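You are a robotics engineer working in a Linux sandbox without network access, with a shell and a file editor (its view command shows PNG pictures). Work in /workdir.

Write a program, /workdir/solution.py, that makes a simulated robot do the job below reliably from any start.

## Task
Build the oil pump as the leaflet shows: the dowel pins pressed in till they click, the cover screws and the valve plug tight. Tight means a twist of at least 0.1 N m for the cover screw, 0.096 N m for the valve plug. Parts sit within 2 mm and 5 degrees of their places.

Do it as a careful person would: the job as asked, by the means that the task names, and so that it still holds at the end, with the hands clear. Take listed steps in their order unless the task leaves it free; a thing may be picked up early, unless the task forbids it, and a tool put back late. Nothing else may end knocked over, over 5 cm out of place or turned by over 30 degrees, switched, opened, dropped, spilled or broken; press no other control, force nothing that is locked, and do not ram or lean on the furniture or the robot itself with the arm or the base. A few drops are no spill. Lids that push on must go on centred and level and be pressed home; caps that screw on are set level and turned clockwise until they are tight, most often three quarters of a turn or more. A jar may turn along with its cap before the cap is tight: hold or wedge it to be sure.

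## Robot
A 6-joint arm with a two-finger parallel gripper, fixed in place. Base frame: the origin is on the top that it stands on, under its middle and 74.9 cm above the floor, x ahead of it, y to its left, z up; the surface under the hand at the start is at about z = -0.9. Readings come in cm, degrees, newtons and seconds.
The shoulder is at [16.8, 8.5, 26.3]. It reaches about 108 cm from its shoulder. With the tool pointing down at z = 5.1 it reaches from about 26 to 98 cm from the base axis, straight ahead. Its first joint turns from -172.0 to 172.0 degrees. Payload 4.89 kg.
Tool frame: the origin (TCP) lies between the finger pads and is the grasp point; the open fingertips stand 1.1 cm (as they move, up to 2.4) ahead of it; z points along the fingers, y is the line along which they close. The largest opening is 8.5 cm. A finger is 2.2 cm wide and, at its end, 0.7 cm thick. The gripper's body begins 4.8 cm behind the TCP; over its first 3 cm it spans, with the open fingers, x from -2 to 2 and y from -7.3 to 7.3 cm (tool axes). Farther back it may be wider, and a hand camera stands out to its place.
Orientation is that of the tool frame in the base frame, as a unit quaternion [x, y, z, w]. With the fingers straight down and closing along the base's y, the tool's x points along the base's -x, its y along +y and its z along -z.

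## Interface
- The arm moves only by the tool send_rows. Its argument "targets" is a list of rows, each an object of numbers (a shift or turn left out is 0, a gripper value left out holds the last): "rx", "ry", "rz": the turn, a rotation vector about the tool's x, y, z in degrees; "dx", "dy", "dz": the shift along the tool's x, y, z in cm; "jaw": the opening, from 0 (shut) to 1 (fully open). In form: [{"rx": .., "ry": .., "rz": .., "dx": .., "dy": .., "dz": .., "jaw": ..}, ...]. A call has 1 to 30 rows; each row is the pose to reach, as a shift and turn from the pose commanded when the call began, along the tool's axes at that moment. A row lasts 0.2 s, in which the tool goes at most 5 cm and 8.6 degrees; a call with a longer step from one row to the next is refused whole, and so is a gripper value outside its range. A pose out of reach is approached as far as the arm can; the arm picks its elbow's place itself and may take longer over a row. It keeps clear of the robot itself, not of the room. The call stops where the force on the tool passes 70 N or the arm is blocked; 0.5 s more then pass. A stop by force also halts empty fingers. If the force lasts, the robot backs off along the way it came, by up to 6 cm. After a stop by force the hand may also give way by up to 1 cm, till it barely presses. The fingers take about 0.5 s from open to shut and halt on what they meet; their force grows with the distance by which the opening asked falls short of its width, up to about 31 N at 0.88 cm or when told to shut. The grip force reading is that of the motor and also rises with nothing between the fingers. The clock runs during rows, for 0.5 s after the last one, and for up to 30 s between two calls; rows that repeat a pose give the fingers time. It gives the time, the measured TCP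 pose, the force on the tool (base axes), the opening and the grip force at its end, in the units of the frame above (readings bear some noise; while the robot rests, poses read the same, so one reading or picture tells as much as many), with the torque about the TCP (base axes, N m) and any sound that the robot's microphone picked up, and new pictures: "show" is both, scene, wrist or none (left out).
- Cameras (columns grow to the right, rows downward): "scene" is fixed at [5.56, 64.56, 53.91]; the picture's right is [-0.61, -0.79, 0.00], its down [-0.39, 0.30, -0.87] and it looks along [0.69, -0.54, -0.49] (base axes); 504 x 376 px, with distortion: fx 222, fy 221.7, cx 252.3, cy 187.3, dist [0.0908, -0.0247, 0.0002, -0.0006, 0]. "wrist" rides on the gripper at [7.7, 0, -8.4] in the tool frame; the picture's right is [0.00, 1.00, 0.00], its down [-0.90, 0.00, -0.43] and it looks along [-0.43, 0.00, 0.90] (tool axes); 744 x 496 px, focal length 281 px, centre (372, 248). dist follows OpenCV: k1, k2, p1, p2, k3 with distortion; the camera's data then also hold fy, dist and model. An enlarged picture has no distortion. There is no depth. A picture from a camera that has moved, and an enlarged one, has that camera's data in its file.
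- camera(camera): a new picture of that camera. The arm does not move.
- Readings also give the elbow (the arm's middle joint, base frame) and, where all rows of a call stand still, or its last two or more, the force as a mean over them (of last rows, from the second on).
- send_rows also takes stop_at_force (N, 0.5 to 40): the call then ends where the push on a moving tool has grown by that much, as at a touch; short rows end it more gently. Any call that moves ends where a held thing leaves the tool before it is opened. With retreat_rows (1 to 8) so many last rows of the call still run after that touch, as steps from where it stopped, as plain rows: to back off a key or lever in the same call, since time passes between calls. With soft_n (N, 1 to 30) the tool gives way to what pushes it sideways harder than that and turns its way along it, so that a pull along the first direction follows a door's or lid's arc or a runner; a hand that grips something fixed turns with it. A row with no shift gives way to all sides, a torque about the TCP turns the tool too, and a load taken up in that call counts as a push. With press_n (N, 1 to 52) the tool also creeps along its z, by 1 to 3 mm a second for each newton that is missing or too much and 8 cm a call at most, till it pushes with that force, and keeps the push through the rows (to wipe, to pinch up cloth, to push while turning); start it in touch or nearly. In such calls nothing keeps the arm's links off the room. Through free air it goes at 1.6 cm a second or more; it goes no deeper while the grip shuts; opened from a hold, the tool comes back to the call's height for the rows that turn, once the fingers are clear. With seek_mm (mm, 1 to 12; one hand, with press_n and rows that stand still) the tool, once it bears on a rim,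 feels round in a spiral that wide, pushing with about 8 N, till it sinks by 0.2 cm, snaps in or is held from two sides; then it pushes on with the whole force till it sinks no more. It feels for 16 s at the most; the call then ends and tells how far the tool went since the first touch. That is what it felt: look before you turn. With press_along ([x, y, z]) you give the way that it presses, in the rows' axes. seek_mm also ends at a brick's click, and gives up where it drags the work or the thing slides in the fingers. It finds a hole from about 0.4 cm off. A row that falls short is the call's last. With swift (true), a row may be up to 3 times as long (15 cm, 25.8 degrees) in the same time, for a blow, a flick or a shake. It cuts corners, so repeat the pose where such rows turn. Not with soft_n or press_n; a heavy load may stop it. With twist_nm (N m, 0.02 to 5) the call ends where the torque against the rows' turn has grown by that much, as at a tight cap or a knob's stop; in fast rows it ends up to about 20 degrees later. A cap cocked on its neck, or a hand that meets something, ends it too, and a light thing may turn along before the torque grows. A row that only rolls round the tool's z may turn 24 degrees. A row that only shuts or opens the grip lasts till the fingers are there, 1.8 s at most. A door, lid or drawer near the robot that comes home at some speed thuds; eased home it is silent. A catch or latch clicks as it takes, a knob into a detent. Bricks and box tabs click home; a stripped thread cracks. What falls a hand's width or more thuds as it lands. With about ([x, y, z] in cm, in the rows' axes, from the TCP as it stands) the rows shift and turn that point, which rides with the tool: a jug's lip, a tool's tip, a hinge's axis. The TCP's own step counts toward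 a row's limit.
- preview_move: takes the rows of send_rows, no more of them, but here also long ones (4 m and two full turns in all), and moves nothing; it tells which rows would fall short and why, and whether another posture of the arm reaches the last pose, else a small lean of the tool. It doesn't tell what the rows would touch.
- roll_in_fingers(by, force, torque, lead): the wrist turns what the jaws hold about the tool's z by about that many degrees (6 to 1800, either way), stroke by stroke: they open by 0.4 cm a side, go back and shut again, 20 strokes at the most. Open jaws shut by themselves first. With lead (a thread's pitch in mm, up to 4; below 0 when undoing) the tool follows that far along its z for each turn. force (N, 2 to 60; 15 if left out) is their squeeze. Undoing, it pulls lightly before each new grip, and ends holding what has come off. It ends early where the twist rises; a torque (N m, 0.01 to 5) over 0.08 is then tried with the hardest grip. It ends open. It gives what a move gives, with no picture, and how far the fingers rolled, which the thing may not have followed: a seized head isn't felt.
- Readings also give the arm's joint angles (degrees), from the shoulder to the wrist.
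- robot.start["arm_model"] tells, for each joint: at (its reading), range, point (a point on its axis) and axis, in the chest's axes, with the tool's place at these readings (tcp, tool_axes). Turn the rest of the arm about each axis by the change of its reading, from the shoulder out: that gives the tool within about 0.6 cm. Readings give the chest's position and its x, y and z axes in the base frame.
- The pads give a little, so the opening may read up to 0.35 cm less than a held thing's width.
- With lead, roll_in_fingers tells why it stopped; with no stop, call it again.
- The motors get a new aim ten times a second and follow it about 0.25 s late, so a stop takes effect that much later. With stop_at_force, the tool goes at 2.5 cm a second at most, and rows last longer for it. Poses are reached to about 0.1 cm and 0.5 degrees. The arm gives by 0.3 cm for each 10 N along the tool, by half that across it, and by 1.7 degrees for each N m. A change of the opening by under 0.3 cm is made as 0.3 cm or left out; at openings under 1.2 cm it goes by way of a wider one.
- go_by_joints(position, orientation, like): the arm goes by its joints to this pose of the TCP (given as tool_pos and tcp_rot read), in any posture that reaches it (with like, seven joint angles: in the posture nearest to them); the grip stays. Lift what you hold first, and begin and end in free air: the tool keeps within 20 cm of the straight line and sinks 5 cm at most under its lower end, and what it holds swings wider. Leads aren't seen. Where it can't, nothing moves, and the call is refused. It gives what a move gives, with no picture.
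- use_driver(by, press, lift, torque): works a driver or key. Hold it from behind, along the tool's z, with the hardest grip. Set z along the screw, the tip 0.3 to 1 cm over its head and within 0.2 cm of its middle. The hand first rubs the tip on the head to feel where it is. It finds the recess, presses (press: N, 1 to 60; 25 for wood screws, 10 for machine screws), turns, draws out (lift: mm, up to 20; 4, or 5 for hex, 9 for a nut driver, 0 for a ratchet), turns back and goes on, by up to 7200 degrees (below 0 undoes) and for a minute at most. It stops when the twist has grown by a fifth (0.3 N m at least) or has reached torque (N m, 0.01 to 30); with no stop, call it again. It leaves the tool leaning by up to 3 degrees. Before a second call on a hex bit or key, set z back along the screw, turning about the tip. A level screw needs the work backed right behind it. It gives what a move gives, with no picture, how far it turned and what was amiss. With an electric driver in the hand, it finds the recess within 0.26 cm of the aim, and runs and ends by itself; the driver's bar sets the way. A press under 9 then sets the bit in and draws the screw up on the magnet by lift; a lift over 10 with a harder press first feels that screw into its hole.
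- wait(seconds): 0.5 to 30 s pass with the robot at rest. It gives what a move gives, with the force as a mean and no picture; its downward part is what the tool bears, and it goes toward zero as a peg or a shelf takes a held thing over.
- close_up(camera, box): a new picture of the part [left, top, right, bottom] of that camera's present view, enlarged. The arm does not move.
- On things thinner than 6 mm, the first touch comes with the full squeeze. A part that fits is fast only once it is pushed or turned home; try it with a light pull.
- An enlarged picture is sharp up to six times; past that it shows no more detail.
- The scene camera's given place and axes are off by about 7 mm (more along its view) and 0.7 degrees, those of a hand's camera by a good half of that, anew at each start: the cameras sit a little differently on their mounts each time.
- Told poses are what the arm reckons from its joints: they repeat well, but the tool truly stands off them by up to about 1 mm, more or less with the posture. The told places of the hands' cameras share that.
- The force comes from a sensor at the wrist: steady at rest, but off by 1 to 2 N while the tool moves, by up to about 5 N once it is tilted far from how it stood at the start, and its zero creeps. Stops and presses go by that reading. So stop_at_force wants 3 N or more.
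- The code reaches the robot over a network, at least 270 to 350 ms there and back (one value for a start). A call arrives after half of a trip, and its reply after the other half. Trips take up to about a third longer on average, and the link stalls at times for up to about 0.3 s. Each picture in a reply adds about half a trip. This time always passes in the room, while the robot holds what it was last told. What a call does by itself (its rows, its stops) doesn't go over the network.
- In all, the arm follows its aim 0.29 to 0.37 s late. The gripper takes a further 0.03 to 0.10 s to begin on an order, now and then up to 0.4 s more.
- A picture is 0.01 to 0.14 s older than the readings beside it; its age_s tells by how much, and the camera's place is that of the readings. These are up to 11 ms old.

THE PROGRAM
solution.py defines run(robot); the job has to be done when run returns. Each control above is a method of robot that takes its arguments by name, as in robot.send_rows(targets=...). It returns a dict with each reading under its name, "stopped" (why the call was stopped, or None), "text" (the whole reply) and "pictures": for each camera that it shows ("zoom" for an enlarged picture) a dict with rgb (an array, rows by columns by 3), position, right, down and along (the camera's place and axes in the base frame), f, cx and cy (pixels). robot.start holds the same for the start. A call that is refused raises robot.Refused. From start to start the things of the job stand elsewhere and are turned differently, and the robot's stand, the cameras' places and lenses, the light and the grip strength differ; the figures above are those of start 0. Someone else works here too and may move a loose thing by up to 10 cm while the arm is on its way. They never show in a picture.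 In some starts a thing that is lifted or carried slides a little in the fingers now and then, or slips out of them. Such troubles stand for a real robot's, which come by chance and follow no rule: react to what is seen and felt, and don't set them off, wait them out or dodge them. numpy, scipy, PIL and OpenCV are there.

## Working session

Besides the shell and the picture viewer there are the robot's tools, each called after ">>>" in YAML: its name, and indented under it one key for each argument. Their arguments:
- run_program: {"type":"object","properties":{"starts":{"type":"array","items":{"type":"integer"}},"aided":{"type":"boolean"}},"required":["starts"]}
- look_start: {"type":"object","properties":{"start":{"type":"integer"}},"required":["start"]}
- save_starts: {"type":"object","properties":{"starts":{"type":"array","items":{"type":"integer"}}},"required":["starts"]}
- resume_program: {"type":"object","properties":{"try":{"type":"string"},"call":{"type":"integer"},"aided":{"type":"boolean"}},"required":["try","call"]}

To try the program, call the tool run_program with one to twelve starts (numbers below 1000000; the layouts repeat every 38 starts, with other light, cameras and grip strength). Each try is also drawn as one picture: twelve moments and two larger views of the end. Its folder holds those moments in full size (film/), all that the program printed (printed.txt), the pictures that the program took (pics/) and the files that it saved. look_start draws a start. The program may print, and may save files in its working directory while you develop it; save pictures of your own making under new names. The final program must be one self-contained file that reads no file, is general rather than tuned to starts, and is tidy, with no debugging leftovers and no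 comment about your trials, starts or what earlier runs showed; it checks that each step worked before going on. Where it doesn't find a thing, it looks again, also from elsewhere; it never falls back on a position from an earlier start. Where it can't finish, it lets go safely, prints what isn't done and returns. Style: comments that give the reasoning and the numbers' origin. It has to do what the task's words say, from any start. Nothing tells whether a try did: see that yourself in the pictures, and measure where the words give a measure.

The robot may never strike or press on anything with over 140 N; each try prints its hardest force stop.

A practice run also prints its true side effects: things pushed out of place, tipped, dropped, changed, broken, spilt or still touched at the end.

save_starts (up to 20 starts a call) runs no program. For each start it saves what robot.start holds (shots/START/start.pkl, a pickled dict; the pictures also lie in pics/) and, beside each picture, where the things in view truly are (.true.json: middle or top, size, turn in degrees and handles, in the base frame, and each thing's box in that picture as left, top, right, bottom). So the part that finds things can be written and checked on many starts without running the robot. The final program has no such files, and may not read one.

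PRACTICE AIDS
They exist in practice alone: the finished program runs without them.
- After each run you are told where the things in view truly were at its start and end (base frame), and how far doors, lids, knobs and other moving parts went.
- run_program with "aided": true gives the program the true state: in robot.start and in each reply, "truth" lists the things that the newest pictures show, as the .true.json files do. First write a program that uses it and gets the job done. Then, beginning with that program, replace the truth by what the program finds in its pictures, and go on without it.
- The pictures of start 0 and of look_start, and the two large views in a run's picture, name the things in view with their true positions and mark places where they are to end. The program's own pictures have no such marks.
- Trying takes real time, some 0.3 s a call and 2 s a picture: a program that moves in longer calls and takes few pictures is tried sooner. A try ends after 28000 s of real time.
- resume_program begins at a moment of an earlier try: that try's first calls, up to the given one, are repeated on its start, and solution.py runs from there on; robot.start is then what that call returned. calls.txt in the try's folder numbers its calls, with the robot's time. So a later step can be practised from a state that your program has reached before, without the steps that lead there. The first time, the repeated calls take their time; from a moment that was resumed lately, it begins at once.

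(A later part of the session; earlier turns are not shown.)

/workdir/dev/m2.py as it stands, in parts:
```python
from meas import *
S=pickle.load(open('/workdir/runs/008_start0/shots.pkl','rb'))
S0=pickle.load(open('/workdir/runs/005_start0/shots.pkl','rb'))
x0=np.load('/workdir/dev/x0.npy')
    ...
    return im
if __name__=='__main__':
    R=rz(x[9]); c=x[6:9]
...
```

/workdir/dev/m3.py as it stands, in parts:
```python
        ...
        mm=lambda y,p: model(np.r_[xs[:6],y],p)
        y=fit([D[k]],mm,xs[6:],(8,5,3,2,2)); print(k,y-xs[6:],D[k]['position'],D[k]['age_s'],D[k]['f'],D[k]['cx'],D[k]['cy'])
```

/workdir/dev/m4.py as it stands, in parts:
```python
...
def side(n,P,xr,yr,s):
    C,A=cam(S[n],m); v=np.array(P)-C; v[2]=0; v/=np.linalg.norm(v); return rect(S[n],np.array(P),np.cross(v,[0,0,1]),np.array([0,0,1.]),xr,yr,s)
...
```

View /workdir/pics/m.png

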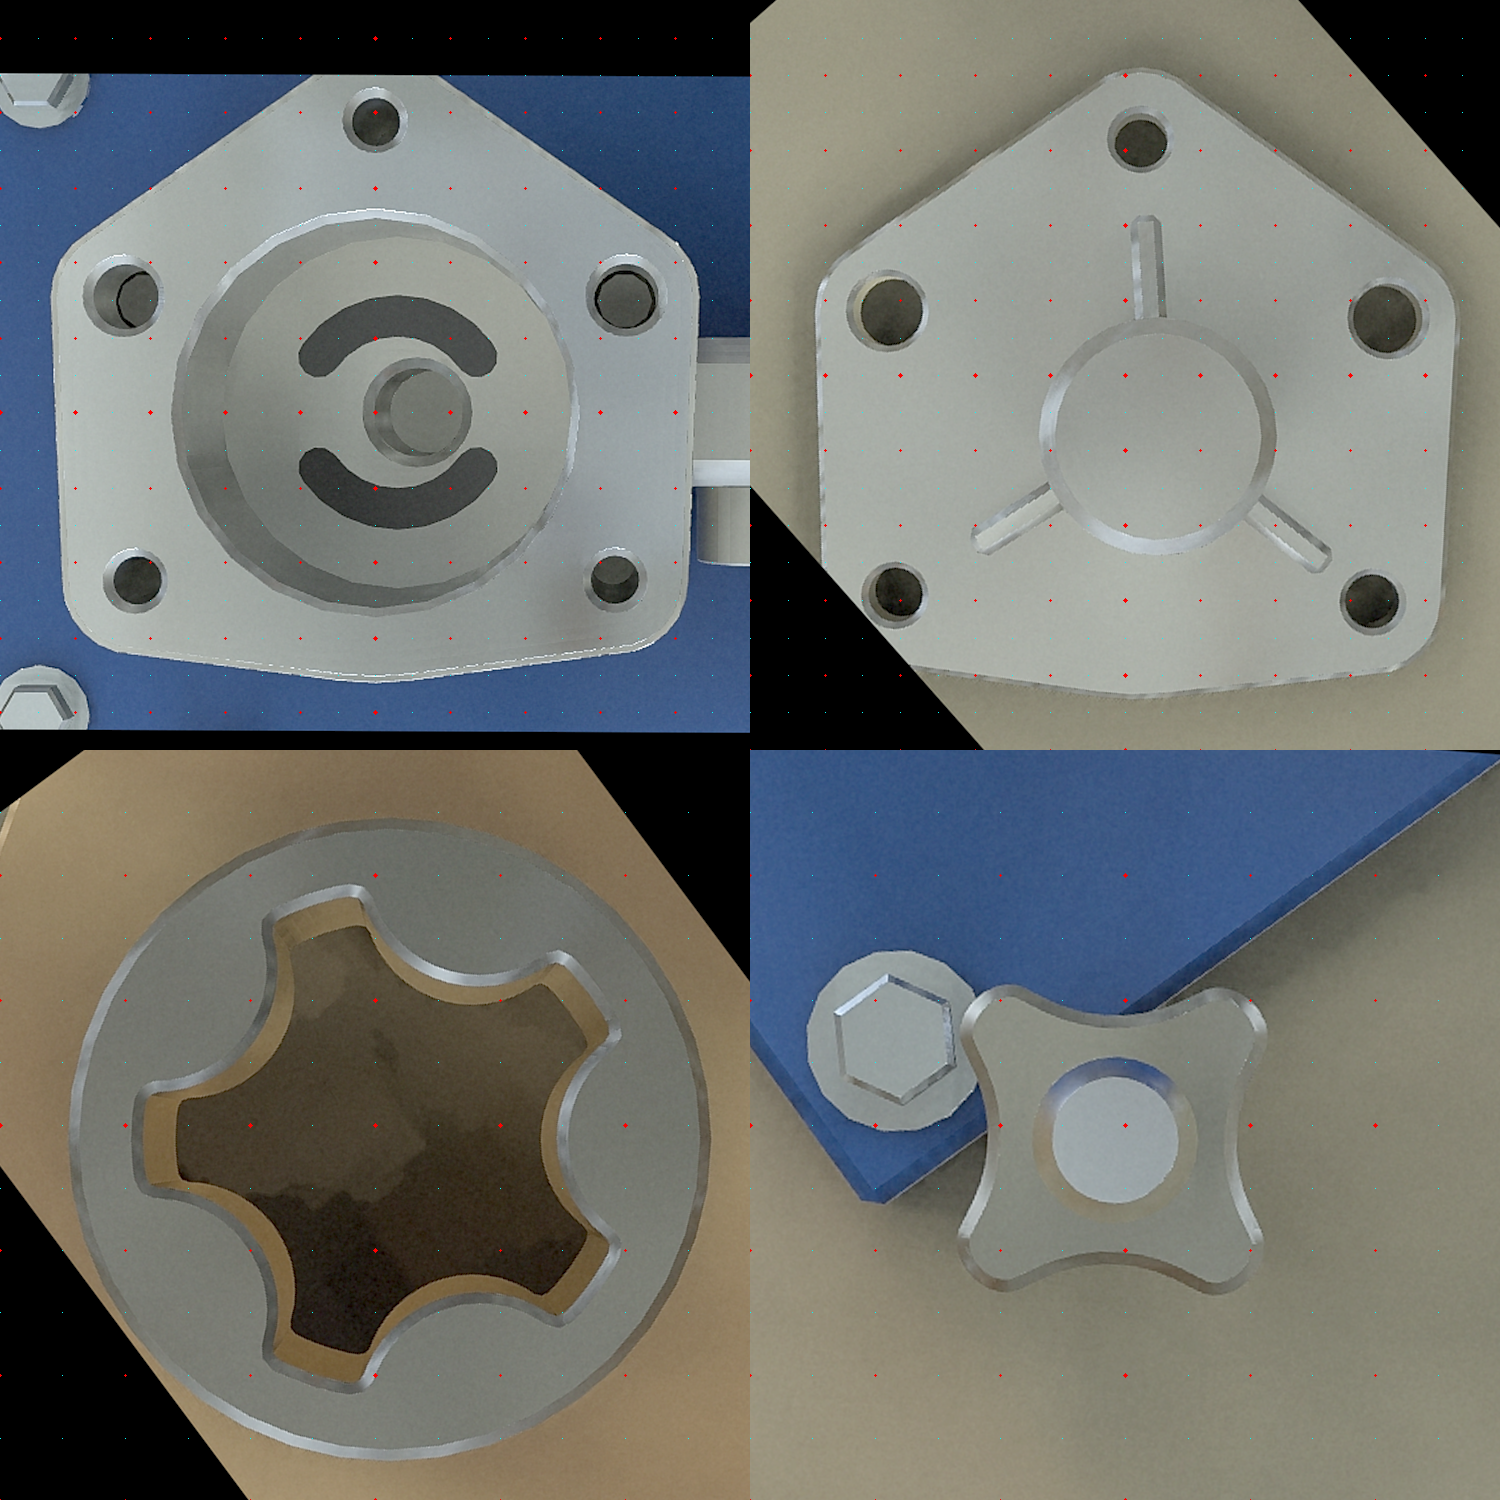

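View /workdir/pics/m3.png

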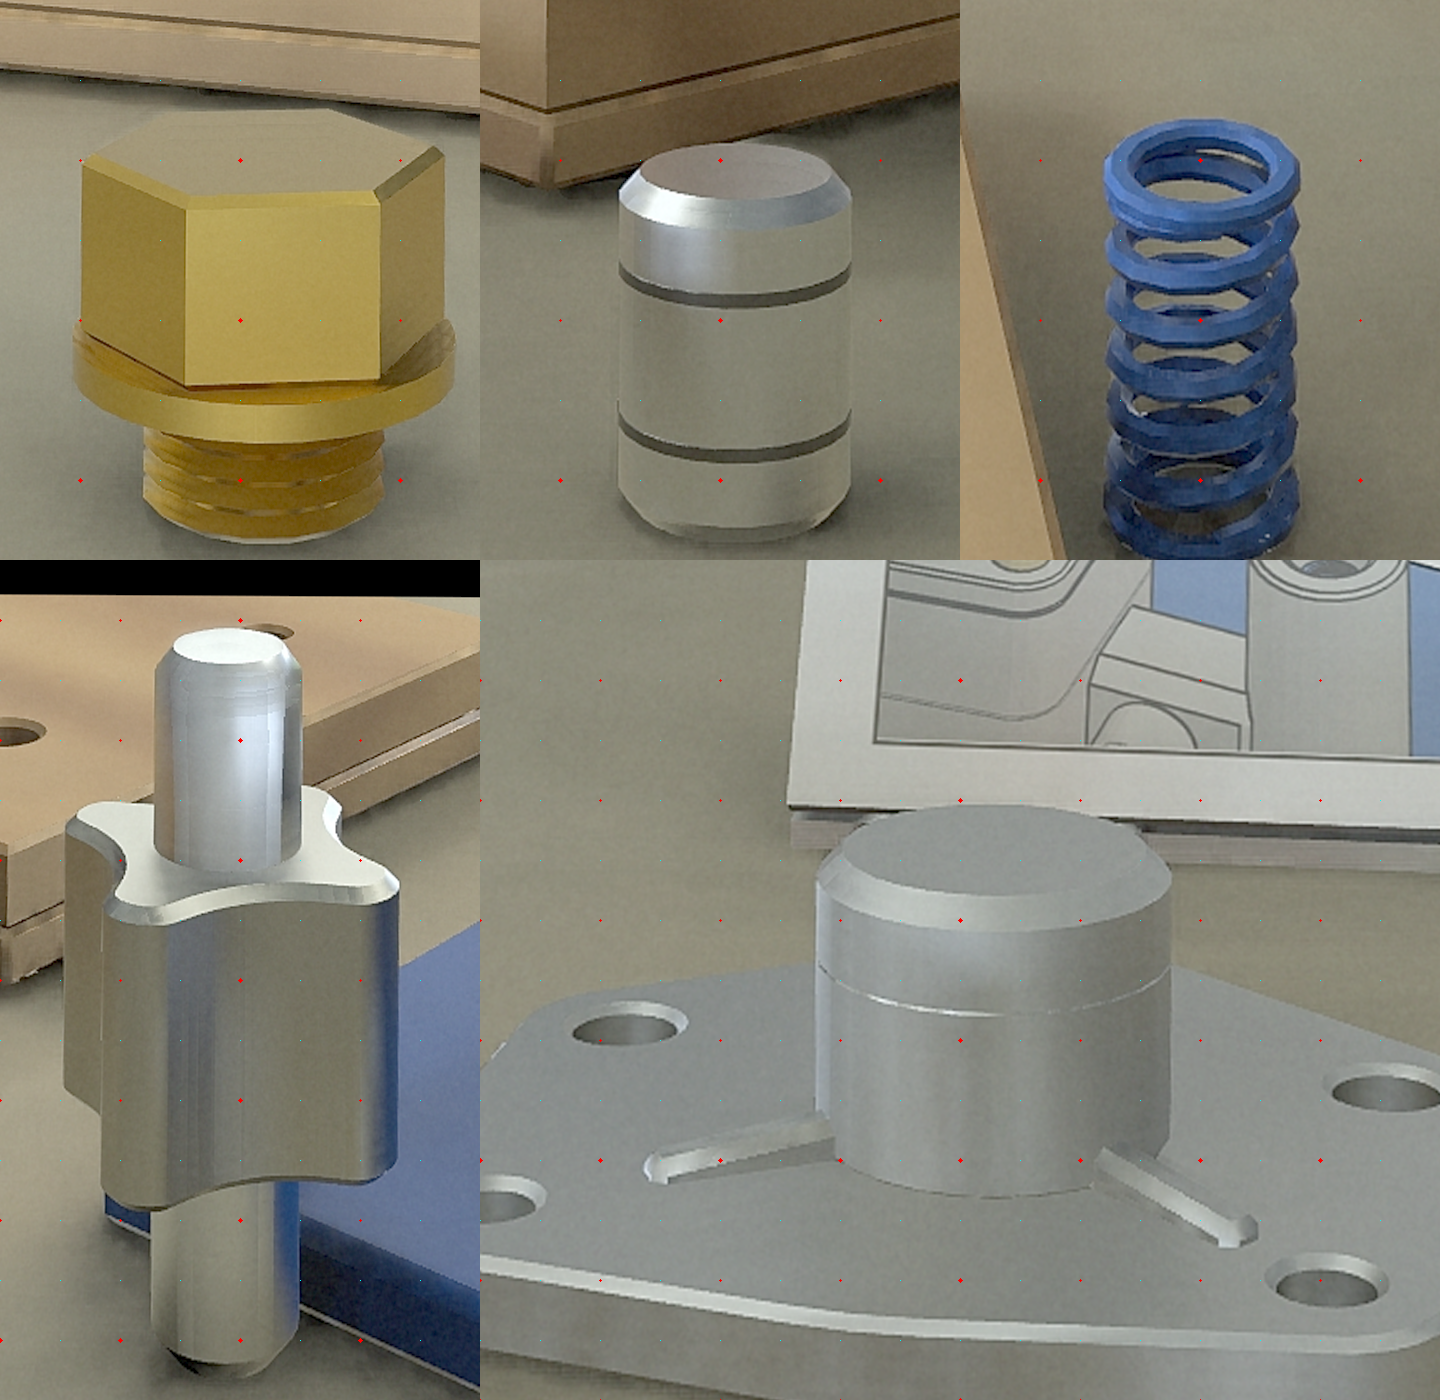

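```bash
cd /workdir; cat > src/00_head.py <<'E'
"""Builds the oil pump in the leaflet's order: outer rotor, inner rotor, two dowel pins, cover,
three cover screws, relief plunger, relief spring, valve plug.

Only the hand camera is used, since the room's camera may stand metres away. Its mount is
calibrated on the pump body. Every thing is found by fitting an edge model to several pictures,
and every grasp and path is checked against what was found. Lengths are in cm, angles in degrees,
forces in N. The sizes of the parts and of the hand were measured in enlarged pictures.
"""
import itertools
import re
from dataclasses import dataclass

import cv2
import numpy as np
from numpy.lib.stride_tricks import sliding_window_view
from scipy import ndimage
from scipy.spatial import ConvexHull
from scipy.spatial.transform import Rotation


class Setback(Exception):
    """A step did not work out; whoever catches this looks again and tries anew."""


# ------------------------------------------------------------------------------------------------
# Geometry. A pose is a 4 x 4 matrix in the base frame.
# ------------------------------------------------------------------------------------------------

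X, Y, UP = np.eye(3)


def length(v):
    return np.linalg.norm(v, axis=-1)


def unit(v):
    v = np.asarray(v, float)
    return v / np.maximum(length(v), 1e-12)[..., None]


def polar(radius, angle, z=0.0):
    return np.array([radius * np.cos(np.radians(angle)), radius * np.sin(np.radians(angle)), z])


def heading(v):
    return float(np.degrees(np.arctan2(v[1], v[0])))


def angle_between(a, b):
    return float(np.degrees(np.arccos(np.clip(unit(a) @ unit(b), -1, 1))))


def wrap(angle, period=360.0):
    return (angle + period / 2) % period - period / 2


def frame(position=(0, 0, 0), rotation=None):
    pose = np.eye(4)
    pose[:3, 3] = position
    if rotation is not None:
        pose[:3, :3] = rotation
    return pose


def shift(x=0.0, y=0.0, z=0.0):
    return frame((x, y, z))


def turn(axis, angle=1.0):
    return frame(rotation=cv2.Rodrigues(np.radians(np.asarray(axis, float) * angle))[0])


def turn_vector(pose):
    return np.degrees(Rotation.from_matrix(pose[:3, :3]).as_rotvec())


def inverse(pose):
    return frame(-pose[:3, :3].T @ pose[:3, 3], pose[:3, :3].T)


def place_of(pose):
    return pose[..., :3, 3]


def axis_of(pose):
    return pose[..., :3, 2]


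def carried(pose, points):
    return np.asarray(points, float) @ pose[:3, :3].T + pose[:3, 3]


def moved(pose, by):
    return frame(by) @ pose


def level(position, yaw):
    return frame(position) @ turn(UP, yaw)


def hand_down(position, yaw, tilt=0.0):
    """The fingers point down with the camera's side toward yaw; a positive tilt raises that side."""
    return level(position, yaw) @ turn(X, 180) @ turn(Y, tilt)


def blend(a, b, share):
    """The pose that lies this share of the straight way from a to b."""
    rotation = a @ turn(turn_vector(inverse(a) @ b), share)
    return frame(place_of(a) + share * (place_of(b) - place_of(a)), rotation[:3, :3])


def straight(a, b, step=4.0, step_angle=7.0):
    """Poses from a to b, without a; the default steps keep under a row's 5 cm and 8.6 degrees."""
    count = max(length(place_of(b) - place_of(a)) / step,
                length(turn_vector(inverse(a) @ b)) / step_angle)
    count = max(1, int(np.ceil(count)))
    return [blend(a, b, (i + 1) / count) for i in range(count)]


E
cat > src/20_shapes.py <<'E'
# ------------------------------------------------------------------------------------------------
# Edge models
# ------------------------------------------------------------------------------------------------

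def circle(radius, centre=(0, 0), count=40):
    angles = np.linspace(0, 2 * np.pi, count, endpoint=False)
    return np.c_[np.cos(angles), np.sin(angles)] * radius + np.asarray(centre)[:2]


def rectangle(size_x, size_y, centre=(0, 0)):
    return np.array([[1, -1], [1, 1], [-1, 1], [-1, -1]]) * [size_x / 2, size_y / 2] + centre


def inset(outline, by):
    """A counter-clockwise outline with each of its sides moved inward."""
    sides = unit(np.roll(outline, -1, 0) - outline)
    inward = np.c_[-sides[:, 1], sides[:, 0]]
    before = np.roll(inward, 1, 0)
    return outline + by * (inward + before) / (1 + (inward * before).sum(1))[:, None]


class Shape:
    """A thing's edges, as points with their direction and the normals of the two faces there."""

    def __init__(self, spacing):
        self.spacing = spacing
        self._edges, self._lofts = [], []
        self._solid = None

    def loft(self, levels, creases=None, cornered=False, hollow=False):
        """Adds a body through the levels (z, outline), from the bottom up.

        creases gives, for each level, how surely its rim shows inside the silhouette;
        cornered says that the upright edges show too; a hollow loft is a hole."""
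        rings = np.array([np.c_[outline, np.full(len(outline), z)] for z, outline in levels])
        sides = np.roll(rings, -1, 1) - rings
        faces = unit(np.cross(sides[:-1] + sides[1:], rings[1:] - rings[:-1]))
        cap = np.tile(UP, (1, rings.shape[1], 1))
        faces = np.concatenate([-cap, -faces if hollow else faces, cap])
        for k, crease in enumerate(np.ones(len(rings)) if creases is None else creases):
            run = np.r_[0, np.cumsum(length(sides[k]))]
            count = max(8, round(run[-1] / self.spacing))
            along = (np.arange(count) + 0.5) * run[-1] / count
            i = np.searchsorted(run, along) - 1
            way = unit(sides[k][i])
            self._edges.append(np.c_[rings[k][i] + way * (along - run[i])[:, None], way,
                                     faces[k][i], faces[k + 1][i], np.full(count, crease)])
        for k in range(0 if hollow else len(rings) - 1):
            rise = rings[k + 1] - rings[k]
            count = round(length(rise).mean() / self.spacing)
            for share in (np.arange(count) + 0.5) / max(count, 1):
                self._edges.append(np.c_[rings[k] + share * rise, unit(rise), faces[k + 1],
                                         np.roll(faces[k + 1], 1, 0),
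                                         np.full(len(rise), float(cornered))])
        self._lofts.append((rings, hollow))
        return self

    def turned(self, profile, creases=None, centre=(0, 0), hollow=False):
        return self.loft([(z, circle(r, centre)) for z, r in profile], creases, hollow=hollow)

    def hole(self, centre, z, radius, chamfer):
        return self.turned([(z - chamfer, radius), (z, radius + chamfer)], None, centre, True)

    def drawn(self, outline, z):
        """Adds a line on a level face."""
        return self.loft([(z, outline)], hollow=True)

    def _prepare(self):
        """Fills a grid with the bodies, by which edges that the thing itself hides are told."""
        self._edges = np.vstack(self._edges)
        points = self._edges[:, :3]
        self._cell = np.ptp(points, axis=0).max() / 150
        self._corner = points.min(0) - 3 * self._cell
        size = (np.ptp(points, axis=0) / self._cell).astype(int) + 7
        grid = np.zeros(size[::-1], np.uint8)
        for rings, hollow in self._lofts:
            heights = rings[:, 0, 2]
            for layer, z in enumerate(self._corner[2] + self._cell * np.arange(size[2])):
                if heights[0] < z <= heights[-1]:
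                    k = np.searchsorted(heights, z) - 1
                    share = (z - heights[k]) / (heights[k + 1] - heights[k])
                    ring = rings[k] + share * (rings[k + 1] - rings[k]) - self._corner
                    cv2.fillPoly(grid[layer], [np.int32(ring[:, :2] / self._cell * 16)],
                                 0 if hollow else 1, shift=4)
        self._solid = ndimage.binary_erosion(grid).T
        self._steps = np.geomspace(3, 130, 22) * self._cell

    def edges(self, pose, eye):
        """Points, directions (both in the shape's frame) and weights of the edges seen from eye."""
        if self._solid is None:
            self._prepare()
        eye = carried(inverse(pose), eye)
        sight = eye - self._edges[:, :3]
        first = np.einsum("ij,ij->i", sight, self._edges[:, 6:9]) > 0
        second = np.einsum("ij,ij->i", sight, self._edges[:, 9:12]) > 0
        weight = np.where(first != second, 1.0, self._edges[:, 12] * first)
        edges, sight, weight = self._edges[weight > 0], unit(sight[weight > 0]), weight[weight > 0]
        weight = weight * length(np.cross(edges[:, 3:6], sight))
        rays = edges[:, None, :3] + sight[:, None] * self._steps[:, None]
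        cells = np.rint((rays - self._corner) / self._cell).astype(int)
        cells = np.clip(cells, 0, np.array(self._solid.shape) - 1)
        seen = ~self._solid[cells[..., 0], cells[..., 1], cells[..., 2]].any(1) & (weight > 0.15)
        return edges[seen, :3], edges[seen, 3:6], weight[seen]


E
cat > src/30_vision.py <<'E'
# ------------------------------------------------------------------------------------------------
# Pictures, and fitting edge models to them
# ------------------------------------------------------------------------------------------------

DIRECTIONS = 12  # edge directions that a template tells apart, 15 degrees each


def nudged(pose, change):
    """The pose turned (change[:3]) and shifted (change[3:]) along its own axes."""
    return pose @ frame(change[3:6], turn(change[:3])[:3, :3])


class View:
    """One picture of the hand camera, with the camera's pose corrected by the mount's error."""

    def __init__(self, picture, mount, hand=None):
        self.rgb = np.asarray(picture["rgb"], np.float32)
        self.told = frame(picture["position"],
                          np.c_[picture["right"], picture["down"], picture["along"]])
        self.focal = picture["f"]
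        self.centre = np.array([picture["cx"], picture["cy"]]) - 0.5  # as array indices
        self.remount(mount)
        self.usable = np.ones(self.rgb.shape[:2], np.uint8)
        for corners in hand or []:  # the links of the hand, which hide what lies behind them
            pixels = np.clip(self.project(corners), -2e4, 2e4)
            cv2.fillConvexPoly(self.usable, cv2.convexHull(np.int32(pixels)), 0)

    def remount(self, mount):
        self.pose = self.told @ mount
        self.eye = place_of(self.pose)

    def project(self, points, pose=None):
        pose = self.pose if pose is None else pose
        local = (np.asarray(points, float) - pose[:3, 3]) @ pose[:3, :3]
        return self.centre + self.focal * local[..., :2] / np.maximum(local[..., 2:], 0.1)

    def ray(self, pixel):
        return unit(self.pose[:3, :3] @ np.r_[(np.asarray(pixel) - self.centre) / self.focal, 1])

    def on_level(self, pixel, z):
        ray = self.ray(pixel)
        return self.eye + ray * (z - self.eye[2]) / ray[2]

    def scale_at(self, point):
        """Pixels per cm."""
        return self.focal / ((point - self.eye) @ axis_of(self.pose))

    def shows(self, points):
        pixels = np.rint(self.project(points)).astype(int)
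        inside = np.clip(pixels, 3, np.array(self.usable.shape[::-1]) - 4)
        return (inside == pixels).all(-1) & (self.usable[inside[..., 1], inside[..., 0]] > 0)

    def colours(self, points, blur=0.0):
        """The picture's colours at a 2-D array of points."""
        pixels = self.project(points).astype(np.float32)
        rgb = cv2.GaussianBlur(self.rgb, (0, 0), blur) if blur > 0.4 else self.rgb
        return cv2.remap(rgb, pixels[..., 0], pixels[..., 1], cv2.INTER_LINEAR,
                         borderMode=cv2.BORDER_REPLICATE)


def edge_field(rgb, usable, blur=0.9):
    """Twice the direction of the colour gradient, as a complex number whose size goes from 0 in
    plain grain to 1 on any clear edge, so that light and contrast do not matter."""
    rgb = cv2.GaussianBlur(rgb, (0, 0), blur)
    across, along = (cv2.Scharr(rgb, cv2.CV_32F, i, 1 - i) / 32 for i in (1, 0))
    energy = (across ** 2 + along ** 2).sum(2)
    grain = np.percentile(energy[usable], 30) if usable.any() else 1.0
    floor = 10 * grain + (0.035 * (rgb.mean(2) + 25)) ** 2
    return ((across + 1j * along) ** 2).sum(2) / (energy + floor) * usable


class TopView:
    """A view redrawn on a level plane, in which a level shift of a thing is a plain shift."""

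    def __init__(self, view, origin, reach, scale):
        self.view, self.origin, self.scale = view, origin, scale
        self.half = np.ceil(np.broadcast_to(reach, 2) * scale).astype(int)
        xs, ys = np.meshgrid(*(np.arange(-h, h + 1) / scale for h in self.half))
        self.points = carried(origin, np.dstack([xs, ys, 0 * xs]))
        self.rgb = view.colours(self.points, 0.4 * view.focal / (view.eye - place_of(origin))[2] / scale)
        self.usable = ndimage.binary_erosion(view.shows(self.points), iterations=2)

    def pixel(self, points):
        eye, points = carried(inverse(self.origin), self.view.eye), carried(inverse(self.origin), points)
        flat = eye + (points - eye) * eye[2] / (eye[2] - points[..., 2:])
        return flat[..., :2] * self.scale + self.half

    def responses(self):
        """For each direction, how well each pixel agrees with an edge of that direction."""
        field = edge_field(self.rgb, self.usable)
        size = np.abs(field)
        maps = []
        for k in range(DIRECTIONS):
            agree = (field * np.exp(-2j * np.pi * k / DIRECTIONS)).real / (size + 1e-6)
            exact = np.float32(size * np.maximum(agree, 0) ** 2)
            maps.append(0.6 * cv2.dilate(exact, np.ones((3, 3))) + 0.4 * exact)
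        maps = np.array(maps)
        return maps - 0.5 * maps.mean(0)  # clutter, which agrees with any direction, counts less


def search(shape, views, origin, reach, scale, attitudes, keep=6):
    """The best poses of a shape within reach (x, y) of the level frame origin, as (score, pose).

    attitudes lists (rotation, heights): each rotation is tried at its heights above origin."""
    reach = np.broadcast_to(reach, 2)
    size = length(shape.edges(origin, views[0].eye)[0]).max()
    tallest = max(max(np.abs(heights)) for _, heights in attitudes)
    tops = [TopView(view, origin, 1.1 * reach + 1.6 * size + tallest + 0.5, scale) for view in views]
    responses = [top.responses() for top in tops]
    xs, ys = (np.arange(-int(r * scale), int(r * scale) + 1) / scale for r in reach)
    found = []
    for rotation, heights in attitudes:
        pose = origin @ shift(z=np.mean(heights)) @ rotation
        total = np.zeros((len(heights), len(ys), len(xs)), np.float32)
        for top, response in zip(tops, responses):
            points, ways, weights = shape.edges(pose, top.view.eye)
            if not len(points):
                continue
            pick = np.linspace(0, len(points) - 1, min(len(points), 130)).astype(int)
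            points, ways, weights = points[pick], ways[pick], np.float32(weights[pick])
            pixels = top.pixel(carried(pose, points))
            tangent = top.pixel(carried(pose, points + 0.01 * ways)) - pixels
            normal = np.arctan2(tangent[:, 0], -tangent[:, 1])
            direction = np.rint(normal / np.pi * DIRECTIONS).astype(int) % DIRECTIONS
            ends = top.pixel(carried(origin, [[[xs[i], ys[i], z] for i in (0, -1)] for z in heights]))
            low = np.floor(ends.min((0, 1))).astype(int)
            window = np.ceil(ends.max((0, 1))).astype(int) - low + 1
            windows = sliding_window_view(response, window[::-1], (1, 2))
            at = np.rint(pixels - top.pixel(place_of(pose))).astype(int) + low
            at = np.clip(at, 0, np.array(windows.shape[2:0:-1]) - 1)
            scores = np.tensordot(weights / weights.sum(), windows[direction, at[:, 1], at[:, 0]], 1)
            for k, (first, last) in enumerate(ends - low + 0.5):
                rows = np.linspace(first[1], last[1], len(ys)).astype(int)
                total[k] += scores[rows][:, np.linspace(first[0], last[0], len(xs)).astype(int)]
        k, row, column = np.unravel_index(total.argmax(), total.shape)
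        found.append((total.max() / len(views), origin @ shift(xs[column], ys[row], heights[k]) @ rotation))
    best = []
    for score, pose in sorted(found, key=lambda item: -item[0]):
        if all(length(place_of(pose) - place_of(other)) > 6 / scale
               or length(turn_vector(inverse(other) @ pose)) > 17 for _, other in best):
            best.append((score, pose))
        if len(best) == keep:
            break
    return best


def find_edges(view, shape, pose, within):
    """Looks across each model edge, within so many cm, for the nearest clear edge in the picture.

    Gives the model points, the pixels found, the edges' normals in the picture, the model's
    weights and how clear each find is (0 to 1)."""
    points, ways, weights = shape.edges(pose, view.eye)
    shown = view.shows(carried(pose, points))
    points, ways, weights = points[shown], ways[shown], weights[shown]
    pixels = view.project(carried(pose, points))
    if not len(points):
        return points, pixels, pixels, weights, weights
    tangent = unit(view.project(carried(pose, points + 0.01 * ways)) - pixels)
    normal = np.c_[-tangent[:, 1], tangent[:, 0]]
    span = max(2.0, within * view.scale_at(place_of(pose)))
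    offsets = np.arange(-np.ceil(span) - 4, np.ceil(span) + 5)
    line = pixels[:, None] + offsets[:, None] * normal[:, None]
    strips = []
    for aside in (-3, -1.5, 0, 1.5, 3):
        where = np.float32(line + aside * tangent[:, None])
        strips.append(cv2.remap(view.rgb, where[..., 0], where[..., 1], cv2.INTER_LINEAR,
                                borderMode=cv2.BORDER_REPLICATE))
    strip = np.mean(strips, 0)
    slope = length(ndimage.gaussian_filter1d(strip, 1.1, axis=1, order=1))
    askew = length(ndimage.gaussian_filter1d(strips[4] + strips[3] - strips[1] - strips[0], 1.1, axis=1)) / 9
    floor = 2.5 * np.percentile(slope, 15).clip(0, 0.6) + 0.012 * (strip.mean(2) + 25)
    clear = slope ** 2 / (slope ** 2 + floor ** 2 + 4 * askew ** 2)
    peak = (slope >= np.roll(slope, 1, 1)) & (slope > np.roll(slope, -1, 1)) & (np.abs(offsets) <= span + 0.5)
    merit = peak * clear * slope ** 0.25 * np.exp(-(offsets / span) ** 2)
    row, k = np.arange(len(points)), merit.argmax(1).clip(1, len(offsets) - 2)
    before, at, after = slope[row, k - 1], slope[row, k], slope[row, k + 1]
    offset = offsets[k] + (0.5 * (before - after) / np.minimum(before - 2 * at + after, -1e-6)).clip(-1, 1)
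    return points, pixels + offset[:, None] * normal, normal, weights, clear[row, k] * peak[row, k]


LEVEL_FREEDOM = [2, 3, 4, 5]   # of (turn about x, y, z, shift along x, y, z): a thing that stands
ROUND_FREEDOM = [0, 1, 3, 4, 5]
FULL_FREEDOM = [0, 1, 2, 3, 4, 5]


def refine(shape, views, pose, freedom, ranges=(0.16, 0.1, 0.06, 0.04, 0.04), with_mount=False):
    """Moves the pose till the model's edges lie on the pictures' edges (robust Gauss-Newton).

    With with_mount, the camera's mount is fitted too and the views are corrected for it."""
    free = list(freedom) + (list(range(6, 12)) if with_mount else [])
    for within in ranges:
        finds = [find_edges(view, shape, pose, within) for view in views]
        trust = np.concatenate([weights * clear for *_, weights, clear in finds])
        if trust.sum() < 8:
            break

        def misses(change):
            trial = nudged(pose, change)
            return np.concatenate([
                ((view.project(carried(trial, points), nudged(view.pose, change[6:])) - pixels)
                 * normal).sum(1) / view.scale_at(place_of(pose))
                for view, (points, pixels, normal, _, _) in zip(views, finds)])

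        miss = misses(np.zeros(12))
        slopes = np.array([(misses(np.eye(12)[i] * 1e-3) - miss) / 1e-3 for i in free]).T
        damping = np.diag([2e-5 if i % 6 < 3 else 2e-2 for i in free]) * (0.01 if with_mount else 1)
        step = np.zeros(len(free))
        for tolerance in (1.0, 0.5, 0.35, 0.35):
            weight = trust / (1 + ((miss + slopes @ step) / (tolerance * within)) ** 2) ** 2
            step = -np.linalg.solve(slopes.T @ (slopes * weight[:, None]) + damping,
                                    slopes.T @ (weight * miss))
        change = np.zeros(12)
        change[free] = step
        pose = nudged(pose, change)
        if with_mount:
            mount = nudged(np.linalg.inv(views[0].told) @ views[0].pose, change[6:])
            for view in views:
                view.remount(mount)
    return pose


def agreement(shape, views, pose, within=0.035):
    """The share of the model's edges that the pictures show at their places."""
    got = wanted = 0.0
    for view in views:
        points, pixels, _, weights, clear = find_edges(view, shape, pose, within)
        span = max(1.5, within * view.scale_at(place_of(pose)))
        miss = length(pixels - view.project(carried(pose, points))) / span
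        got += (weights * clear * np.exp(-miss ** 4)).sum()
        wanted += max(weights.sum(), 0.6 * shape.edges(pose, view.eye)[2].sum())
    return got / max(wanted, 1e-6)


E
cat > dev/m5.py <<'E'
import pickle,time,sys
for f in ('00_head','20_shapes','30_vision'): exec(open(f'/workdir/src/{f}.py').read())
np.set_printoptions(precision=3,suppress=True,linewidth=170)
from scipy.optimize import least_squares
S=pickle.load(open('/workdir/runs/008_start0/shots.pkl','rb'))
S0=pickle.load(open('/workdir/runs/005_start0/shots.pkl','rb'))
M=nudged(np.eye(4),np.array([-0.075,-0.08,0.453,0.368,-0.181,-0.107])); PUMP=level([57.81,-10.801,5.154],129.767)
M0=nudged(np.eye(4),np.array([0.399,-0.101,0.25,0.38,0.017,-0.128])); PUMP0=level([57.757,-10.657,5.169],129.969)
def V(n): return [View(S[k],M) for k in S if k[:-1]==n and k!='ST2']
def V0(n): return [View(S0[k],M0) for k in S0 if k[:-1]==n]
def overlay(shape,views,pose):
    ims=[]
    for v in views:
        im=(255*(v.rgb/255.)**.7).astype(np.uint8)
        for u in v.project(carried(pose,shape.edges(pose,v.eye)[0])):
            if abs(u).max()<2000: cv2.circle(im,(int(u[0]*16),int(u[1]*16)),14,(255,0,0),-1,cv2.LINE_AA,4)
        ims.append(im)
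    return ims
def sheet(ims,out,cols=3,crop=None):
    if crop: ims=[i[:,372-crop:372+crop] for i in ims]
    ims=list(ims)
    while len(ims)%cols: ims.append(0*ims[0])
    cv2.imwrite(out,np.vstack([np.hstack(ims[i:i+cols]) for i in range(0,len(ims),cols)])[...,::-1])
def fit_dims(make,dims,sets,freedom,fixed=(),ranges=(.1,.08,.06,.04,.04,.03)):
    """sets: [views,pose]; shape derivative by nearest projected edge"""
    names=[n for n in dims if n not in fixed]; dims=dict(dims)
    from scipy.spatial import cKDTree
    for within in ranges:
        sh=make(**dims); sh.edges(np.eye(4),UP*20)
        alts=[make(**{**dims,n:dims[n]+.005}) for n in names]
        J=[];r=[];w=[]
        for si,(views,pose) in enumerate(sets):
            for v in views:
                P,px,n,wt,cl=find_edges(v,sh,pose,within); s=v.scale_at(place_of(pose))
                f=lambda Q,T:((v.project(carried(T,Q))-px)*n).sum(1)/s
                r0=f(P,pose); j=np.zeros((len(P),len(names)+6*len(sets)))
                for k,a in enumerate(alts):
                    Q,T,_=a.edges(pose,v.eye); d,i=cKDTree(Q).query(P); Qn=Q[i]+T[i]*((P-Q[i])*T[i]).sum(1)[:,None]
                    dd=(f(Qn,pose)-r0)/.005; j[:,k]=np.where(abs(dd)<2.5,dd,0)
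                for k in freedom: j[:,len(names)+6*si+k]=(f(P,nudged(pose,np.eye(6)[k]*1e-3))-r0)/1e-3
                J.append(j);r.append(r0);w.append(wt*cl)
        J=np.vstack(J);r=np.concatenate(r);w=np.concatenate(w); st=np.zeros(J.shape[1])
        for tol in(1,.5,.35):
            ww=w/(1+((r+J@st)/(tol*within))**2)**2
            st=-np.linalg.solve(J.T@(J*ww[:,None])+np.diag([.3]*len(names)+[1e-4,1e-4,1e-4,1e-2,1e-2,1e-2]*len(sets)),J.T@(ww*r))
        for k,n in enumerate(names): dims[n]+=st[k]
        for si,s in enumerate(sets): s[1]=nudged(s[1],st[len(names)+6*si:][:6])
    sh=make(**dims)
    print({k:round(float(v),3) for k,v in dims.items()})
    for views,pose in sets: print('   ',place_of(pose),axis_of(pose),round(heading(pose[:3,0]),1),'agree',round(agreement(sh,views,pose),3))
    return sh,dims
def star5(r_root,d,r_lobe):
    a=np.radians(np.arange(0,360,3.)); rel=np.radians(wrap(np.degrees(a),72)); disc=r_lobe**2-(d*np.sin(rel))**2
    r=np.where(disc>0,np.minimum(r_root,d*np.cos(rel)-np.sqrt(abs(disc))),r_root); return np.c_[r*np.cos(a),r*np.sin(a)]
def star4(R,e,rl):
    t=np.linspace(0,2*np.pi,100,endpoint=False); return inset(np.c_[R*np.cos(t)-e*np.cos(5*t),R*np.sin(t)-e*np.sin(5*t)],rl)
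def star4f(a0,a1,a2,a3):
    t=np.linspace(0,2*np.pi,96,endpoint=False); r=a0-a1*np.cos(4*t)+a2*np.cos(8*t)-a3*np.cos(12*t); return np.c_[r*np.cos(t),r*np.sin(t)]
SCREWS=[polar(3.9,a) for a in(90,215,325)]; DOWELS=[polar(3.7,a) for a in(25,155)]
def flange(rs,rd,rc):
    P=np.vstack([circle(rs,c) for c in SCREWS]+[circle(rd,c) for c in DOWELS]+[circle(rc)]); return P[ConvexHull(P).vertices]
def lying(c,yaw,el=0): return level(c,yaw)@turn(Y,90-el)
def start(sh,views,c,att,scale=20,reach=.8):
    t=time.time(); b=search(sh,views,frame(c),reach,scale,att); print('search',round(time.time()-t,2),[round(float(s),2) for s,p in b]); return b[0][1]
H=np.arange(-.3,.31,.1)
up=lambda per,st: [(turn(UP,a),H) for a in np.arange(0,per,st)]
jobs={
'dw':(lambda h,r,c,re,c2,re2:Shape(.07).turned([(-h,re),(-h+c,r),(h-c2,r),(h,re2)],[1,0,0,1]),dict(h=1.1,r=.39,c=.22,re=.27,c2=.22,re2=.27),[60.7,2.45,-.5],[(lying([0,0,0],a),H) for a in range(0,180,10)],ROUND_FREEDOM),
'sc':(lambda h,r,c,re,hh,rh,ch,rt,rr:Shape(.07).turned([(-h,re),(-h+c,r),(h-hh,r)],[.5,0,0]).turned([(h-hh,rh),(h-ch,rh),(h,rt)],[1,0,.5]).drawn(circle(rr),h),dict(h=1.1,r=.28,c=.12,re=.18,hh=.5,rh=.55,ch=.14,rt=.42,rr=.32),[55.8,28.5,-.5],[(lying([0,0,0],a,10),H) for a in range(0,360,10)],ROUND_FREEDOM),
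'PL':(lambda h,r,c,re:Shape(.07).turned([(-h,re),(-h+c,r),(h-c,r),(h,re)],[1,.3,.3,1]),dict(h=1,r=.7,c=.14,re=.58),[30.55,8.25,.1],up(1,1),[3,4,5]),
'SP':(lambda h,r,ri:Shape(.07).turned([(-h,r-.05),(-h+.06,r),(h-.06,r),(h,r-.05)],[0,0,0,0]).drawn(circle(ri),h-.04),dict(h=1.05,r=.59,ri=.42),[40.35,1.75,.15],up(1,1),[3,4,5]),
'PG':(lambda h,rt,zf,zh,rf,rx,c:Shape(.09).turned([(-h,rt-.1),(-h+.12,rt),(zf,rt)],[1,0,0]).turned([(zf,rf),(zh,rf)]).loft([(zh,circle(rx,count=6)),(h-c,circle(rx,count=6)),(h,inset(circle(rx,count=6),c))],cornered=True),dict(h=1.05,rt=.73,zf=-.4,zh=-.15,rf=1.15,rx=1.1,c=.07),[53.35,16.55,.15],up(60,5),LEVEL_FREEDOM),
'IR':(lambda h,r,c,re,z0,z1,a0,a1,a2,a3,b:Shape(.1).turned([(-h,re),(-h+c,r),(z0,r)],[1,0,0]).turned([(z1,r),(h-c,r),(h,re)],[1,0,1]).loft([(z0,inset(star4f(a0,a1,a2,a3),b)),(z0+b,star4f(a0,a1,a2,a3)),(z1-b,star4f(a0,a1,a2,a3)),(z1,inset(star4f(a0,a1,a2,a3),b))]),dict(h=2.85,r=.6,c=.2,re=.46,z0=-1.15,z1=1.15,a0=1.24,a1=.28,a2=.07,a3=.01,b=.09),[46.15,-8.05,1.9],up(90,5),LEVEL_FREEDOM),
'OR':(lambda h,r,c,rr,d,rl,b:Shape(.15).turned([(-h,r-c),(-h+c,r),(h-c,r),(h,r-c)]).loft([(h-b,star5(rr,d,rl)),(h,star5(rr+b,d,rl-b))],hollow=True),dict(h=1.15,r=2.5,c=.1,rr=1.93,d=2.2,rl=.9,b=.09),[73.55,-29,3.1],up(72,3),LEVEL_FREEDOM),
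'CV':(lambda t,rs,rd,rc,c,hs,hd,ch,kx,kr,kh,kc:(lambda s:[s.hole(p,t,hs,ch) for p in SCREWS]+[s.hole(p,t,hd,ch) for p in DOWELS])(Shape(.15).loft([(0,flange(rs,rd,rc)),(t-c,flange(rs,rd,rc)),(t,inset(flange(rs,rd,rc),c))]).turned([(t,kr),(kh-kc,kr),(kh,kr-kc)],centre=(kx,0)))[0],dict(t=.7,rs=.95,rd=.95,rc=3.45,c=.08,hs=.35,hd=.45,ch=.1,kx=.29,kr=1.4,kh=2.9,kc=.2),[58,-32.5,-1],up(360,3),LEVEL_FREEDOM),
}
if __name__=='__main__':
  ims=[]
  for n in sys.argv[1:]:
    make,dims,c,att,fr=jobs[n]; sh=make(**dims); print('==',n)
    sets=[]
    for views in (V(n),V0(n)):
        sv=[v for v in views if unit(v.eye-c)[2]>.6]
        p=start(sh,sv,c,att,10 if n=='CV' else 20); p=refine(sh,views,p,fr,(.25,.16,.1,.06)); sets.append([views,p])
    sh,d=fit_dims(make,dims,sets,fr)
    ims+=(overlay(sh,*sets[0])+overlay(sh,*sets[1]))[:4]
  sheet(ims,'/workdir/pics/m.png',4,230)
E
cd dev; time python3 m5.py dw sc PL SP PG; cp ../pics/m.png ../pics/m2.png;  time python3 m5.py IR OR CV
```

```text
== dw
search 0.07 [0.57, 0.41, 0.28, 0.22, 0.2, 0.17]
search 0.04 [0.56, 0.41, 0.32, 0.24, 0.23, 0.14]
{'h': 1.149, 'r': 0.396, 'c': 0.201, 're': 0.283, 'c2': 0.232, 're2': 0.282}
    [60.74   2.507 -0.586] [0.703 0.711 0.007] 27.9 agree 0.841
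    [60.717  2.512 -0.512] [0.701 0.712 0.018] 51.2 agree 0.863
== sc
search 0.04 [0.61, 0.41, 0.38, 0.34, 0.34, 0.34]
search 0.07 [0.59, 0.38, 0.36, 0.35, 0.34, 0.34]
{'h': 1.074, 'r': 0.289, 'c': 0.019, 're': 0.183, 'hh': 0.422, 'rh': 0.556, 'ch': 0.132, 'rt': 0.449, 'rr': 0.334}
    [55.841 28.576 -0.634] [0.617 0.772 0.149] 49.7 agree 0.565
    [55.836 28.544 -0.471] [0.609 0.775 0.165] 50.3 agree 0.673
== PL
search 0.03 [0.64]
search 0.02 [0.6]
{'h': 1.036, 'r': 0.721, 'c': 0.146, 're': 0.597}
    [30.499  8.318 -0.064] [0. 0. 1.] 0.0 agree 0.64
    [30.436  8.301  0.023] [0. 0. 1.] 0.0 agree 0.793
== SP
search 0.02 [0.81]
search 0.02 [0.67]
{'h': 1.006, 'r': 0.614, 'ri': 0.419}
    [40.293  1.821 -0.016] [0. 0. 1.] 0.0 agree 0.685
    [40.298  1.805  0.148] [0. 0. 1.] 0.0 agree 0.732
== PG
search 0.05 [0.6, 0.4, 0.38]
search 0.04 [0.61, 0.39, 0.37]
{'h': 1.031, 'rt': 0.75, 'zf': -0.403, 'zh': -0.212, 'rf': 1.192, 'rx': 1.139, 'c': 0.065}
    [53.284 16.621  0.087] [0. 0. 1.] 34.9 agree 0.589
    [53.282 16.623  0.228] [0. 0. 1.] 35.8 agree 0.744
== IR
search 0.05 [0.59, 0.49, 0.29, 0.2, 0.19]
search 0.09 [0.55, 0.46, 0.28, 0.21, 0.18, 0.17]
{'h': 2.863, 'r': 0.615, 'c': 0.219, 're': 0.461, 'z0': -1.188, 'z1': 1.228, 'a0': 1.236, 'a1': 0.296, 'a2': 0.053, 'a3': -0.007, 'b': 0.106}
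    [46.042 -8.004  1.658] [0. 0. 1.] 3.3 agree 0.453
    [46.016 -7.984  2.031] [0. 0. 1.] 3.3 agree 0.757
== OR
search 0.06 [0.55, 0.54, 0.27, 0.27]
search 0.09 [0.55, 0.54, 0.33, 0.29, 0.28, 0.28]
{'h': 1.166, 'r': 2.572, 'c': 0.105, 'rr': 1.966, 'd': 2.252, 'rl': 0.927, 'b': 0.084}
    [ 73.526 -28.915   3.026] [0. 0. 1.] 70.2 agree 0.491
    [ 73.49  -28.917   3.245] [0. 0. 1.] 71.3 agree 0.814
== CV
search 0.15 [0.66, 0.42, 0.38, 0.36, 0.32, 0.3]
search 0.32 [0.68, 0.39, 0.38, 0.36, 0.31, 0.31]
{'t': 0.675, 'rs': 0.928, 'rd': 0.933, 'rc': 3.522, 'c': 0.009, 'hs': 0.357, 'hd': 0.463, 'ch': 0.071, 'kx': 0.301, 'kr': 1.438, 'kh': 2.985, 'kc': 0.205}
    [ 58.402 -31.897  -1.025] [0. 0. 1.] 137.1 agree 0.571
    [ 58.389 -31.928  -0.985] [0. 0. 1.] 137.2 agree 0.667
real	0m5.696s
user	0m5.312s
sys	0m0.326s

real	0m5.906s
user	0m5.934s
sys	0m0.158s
```

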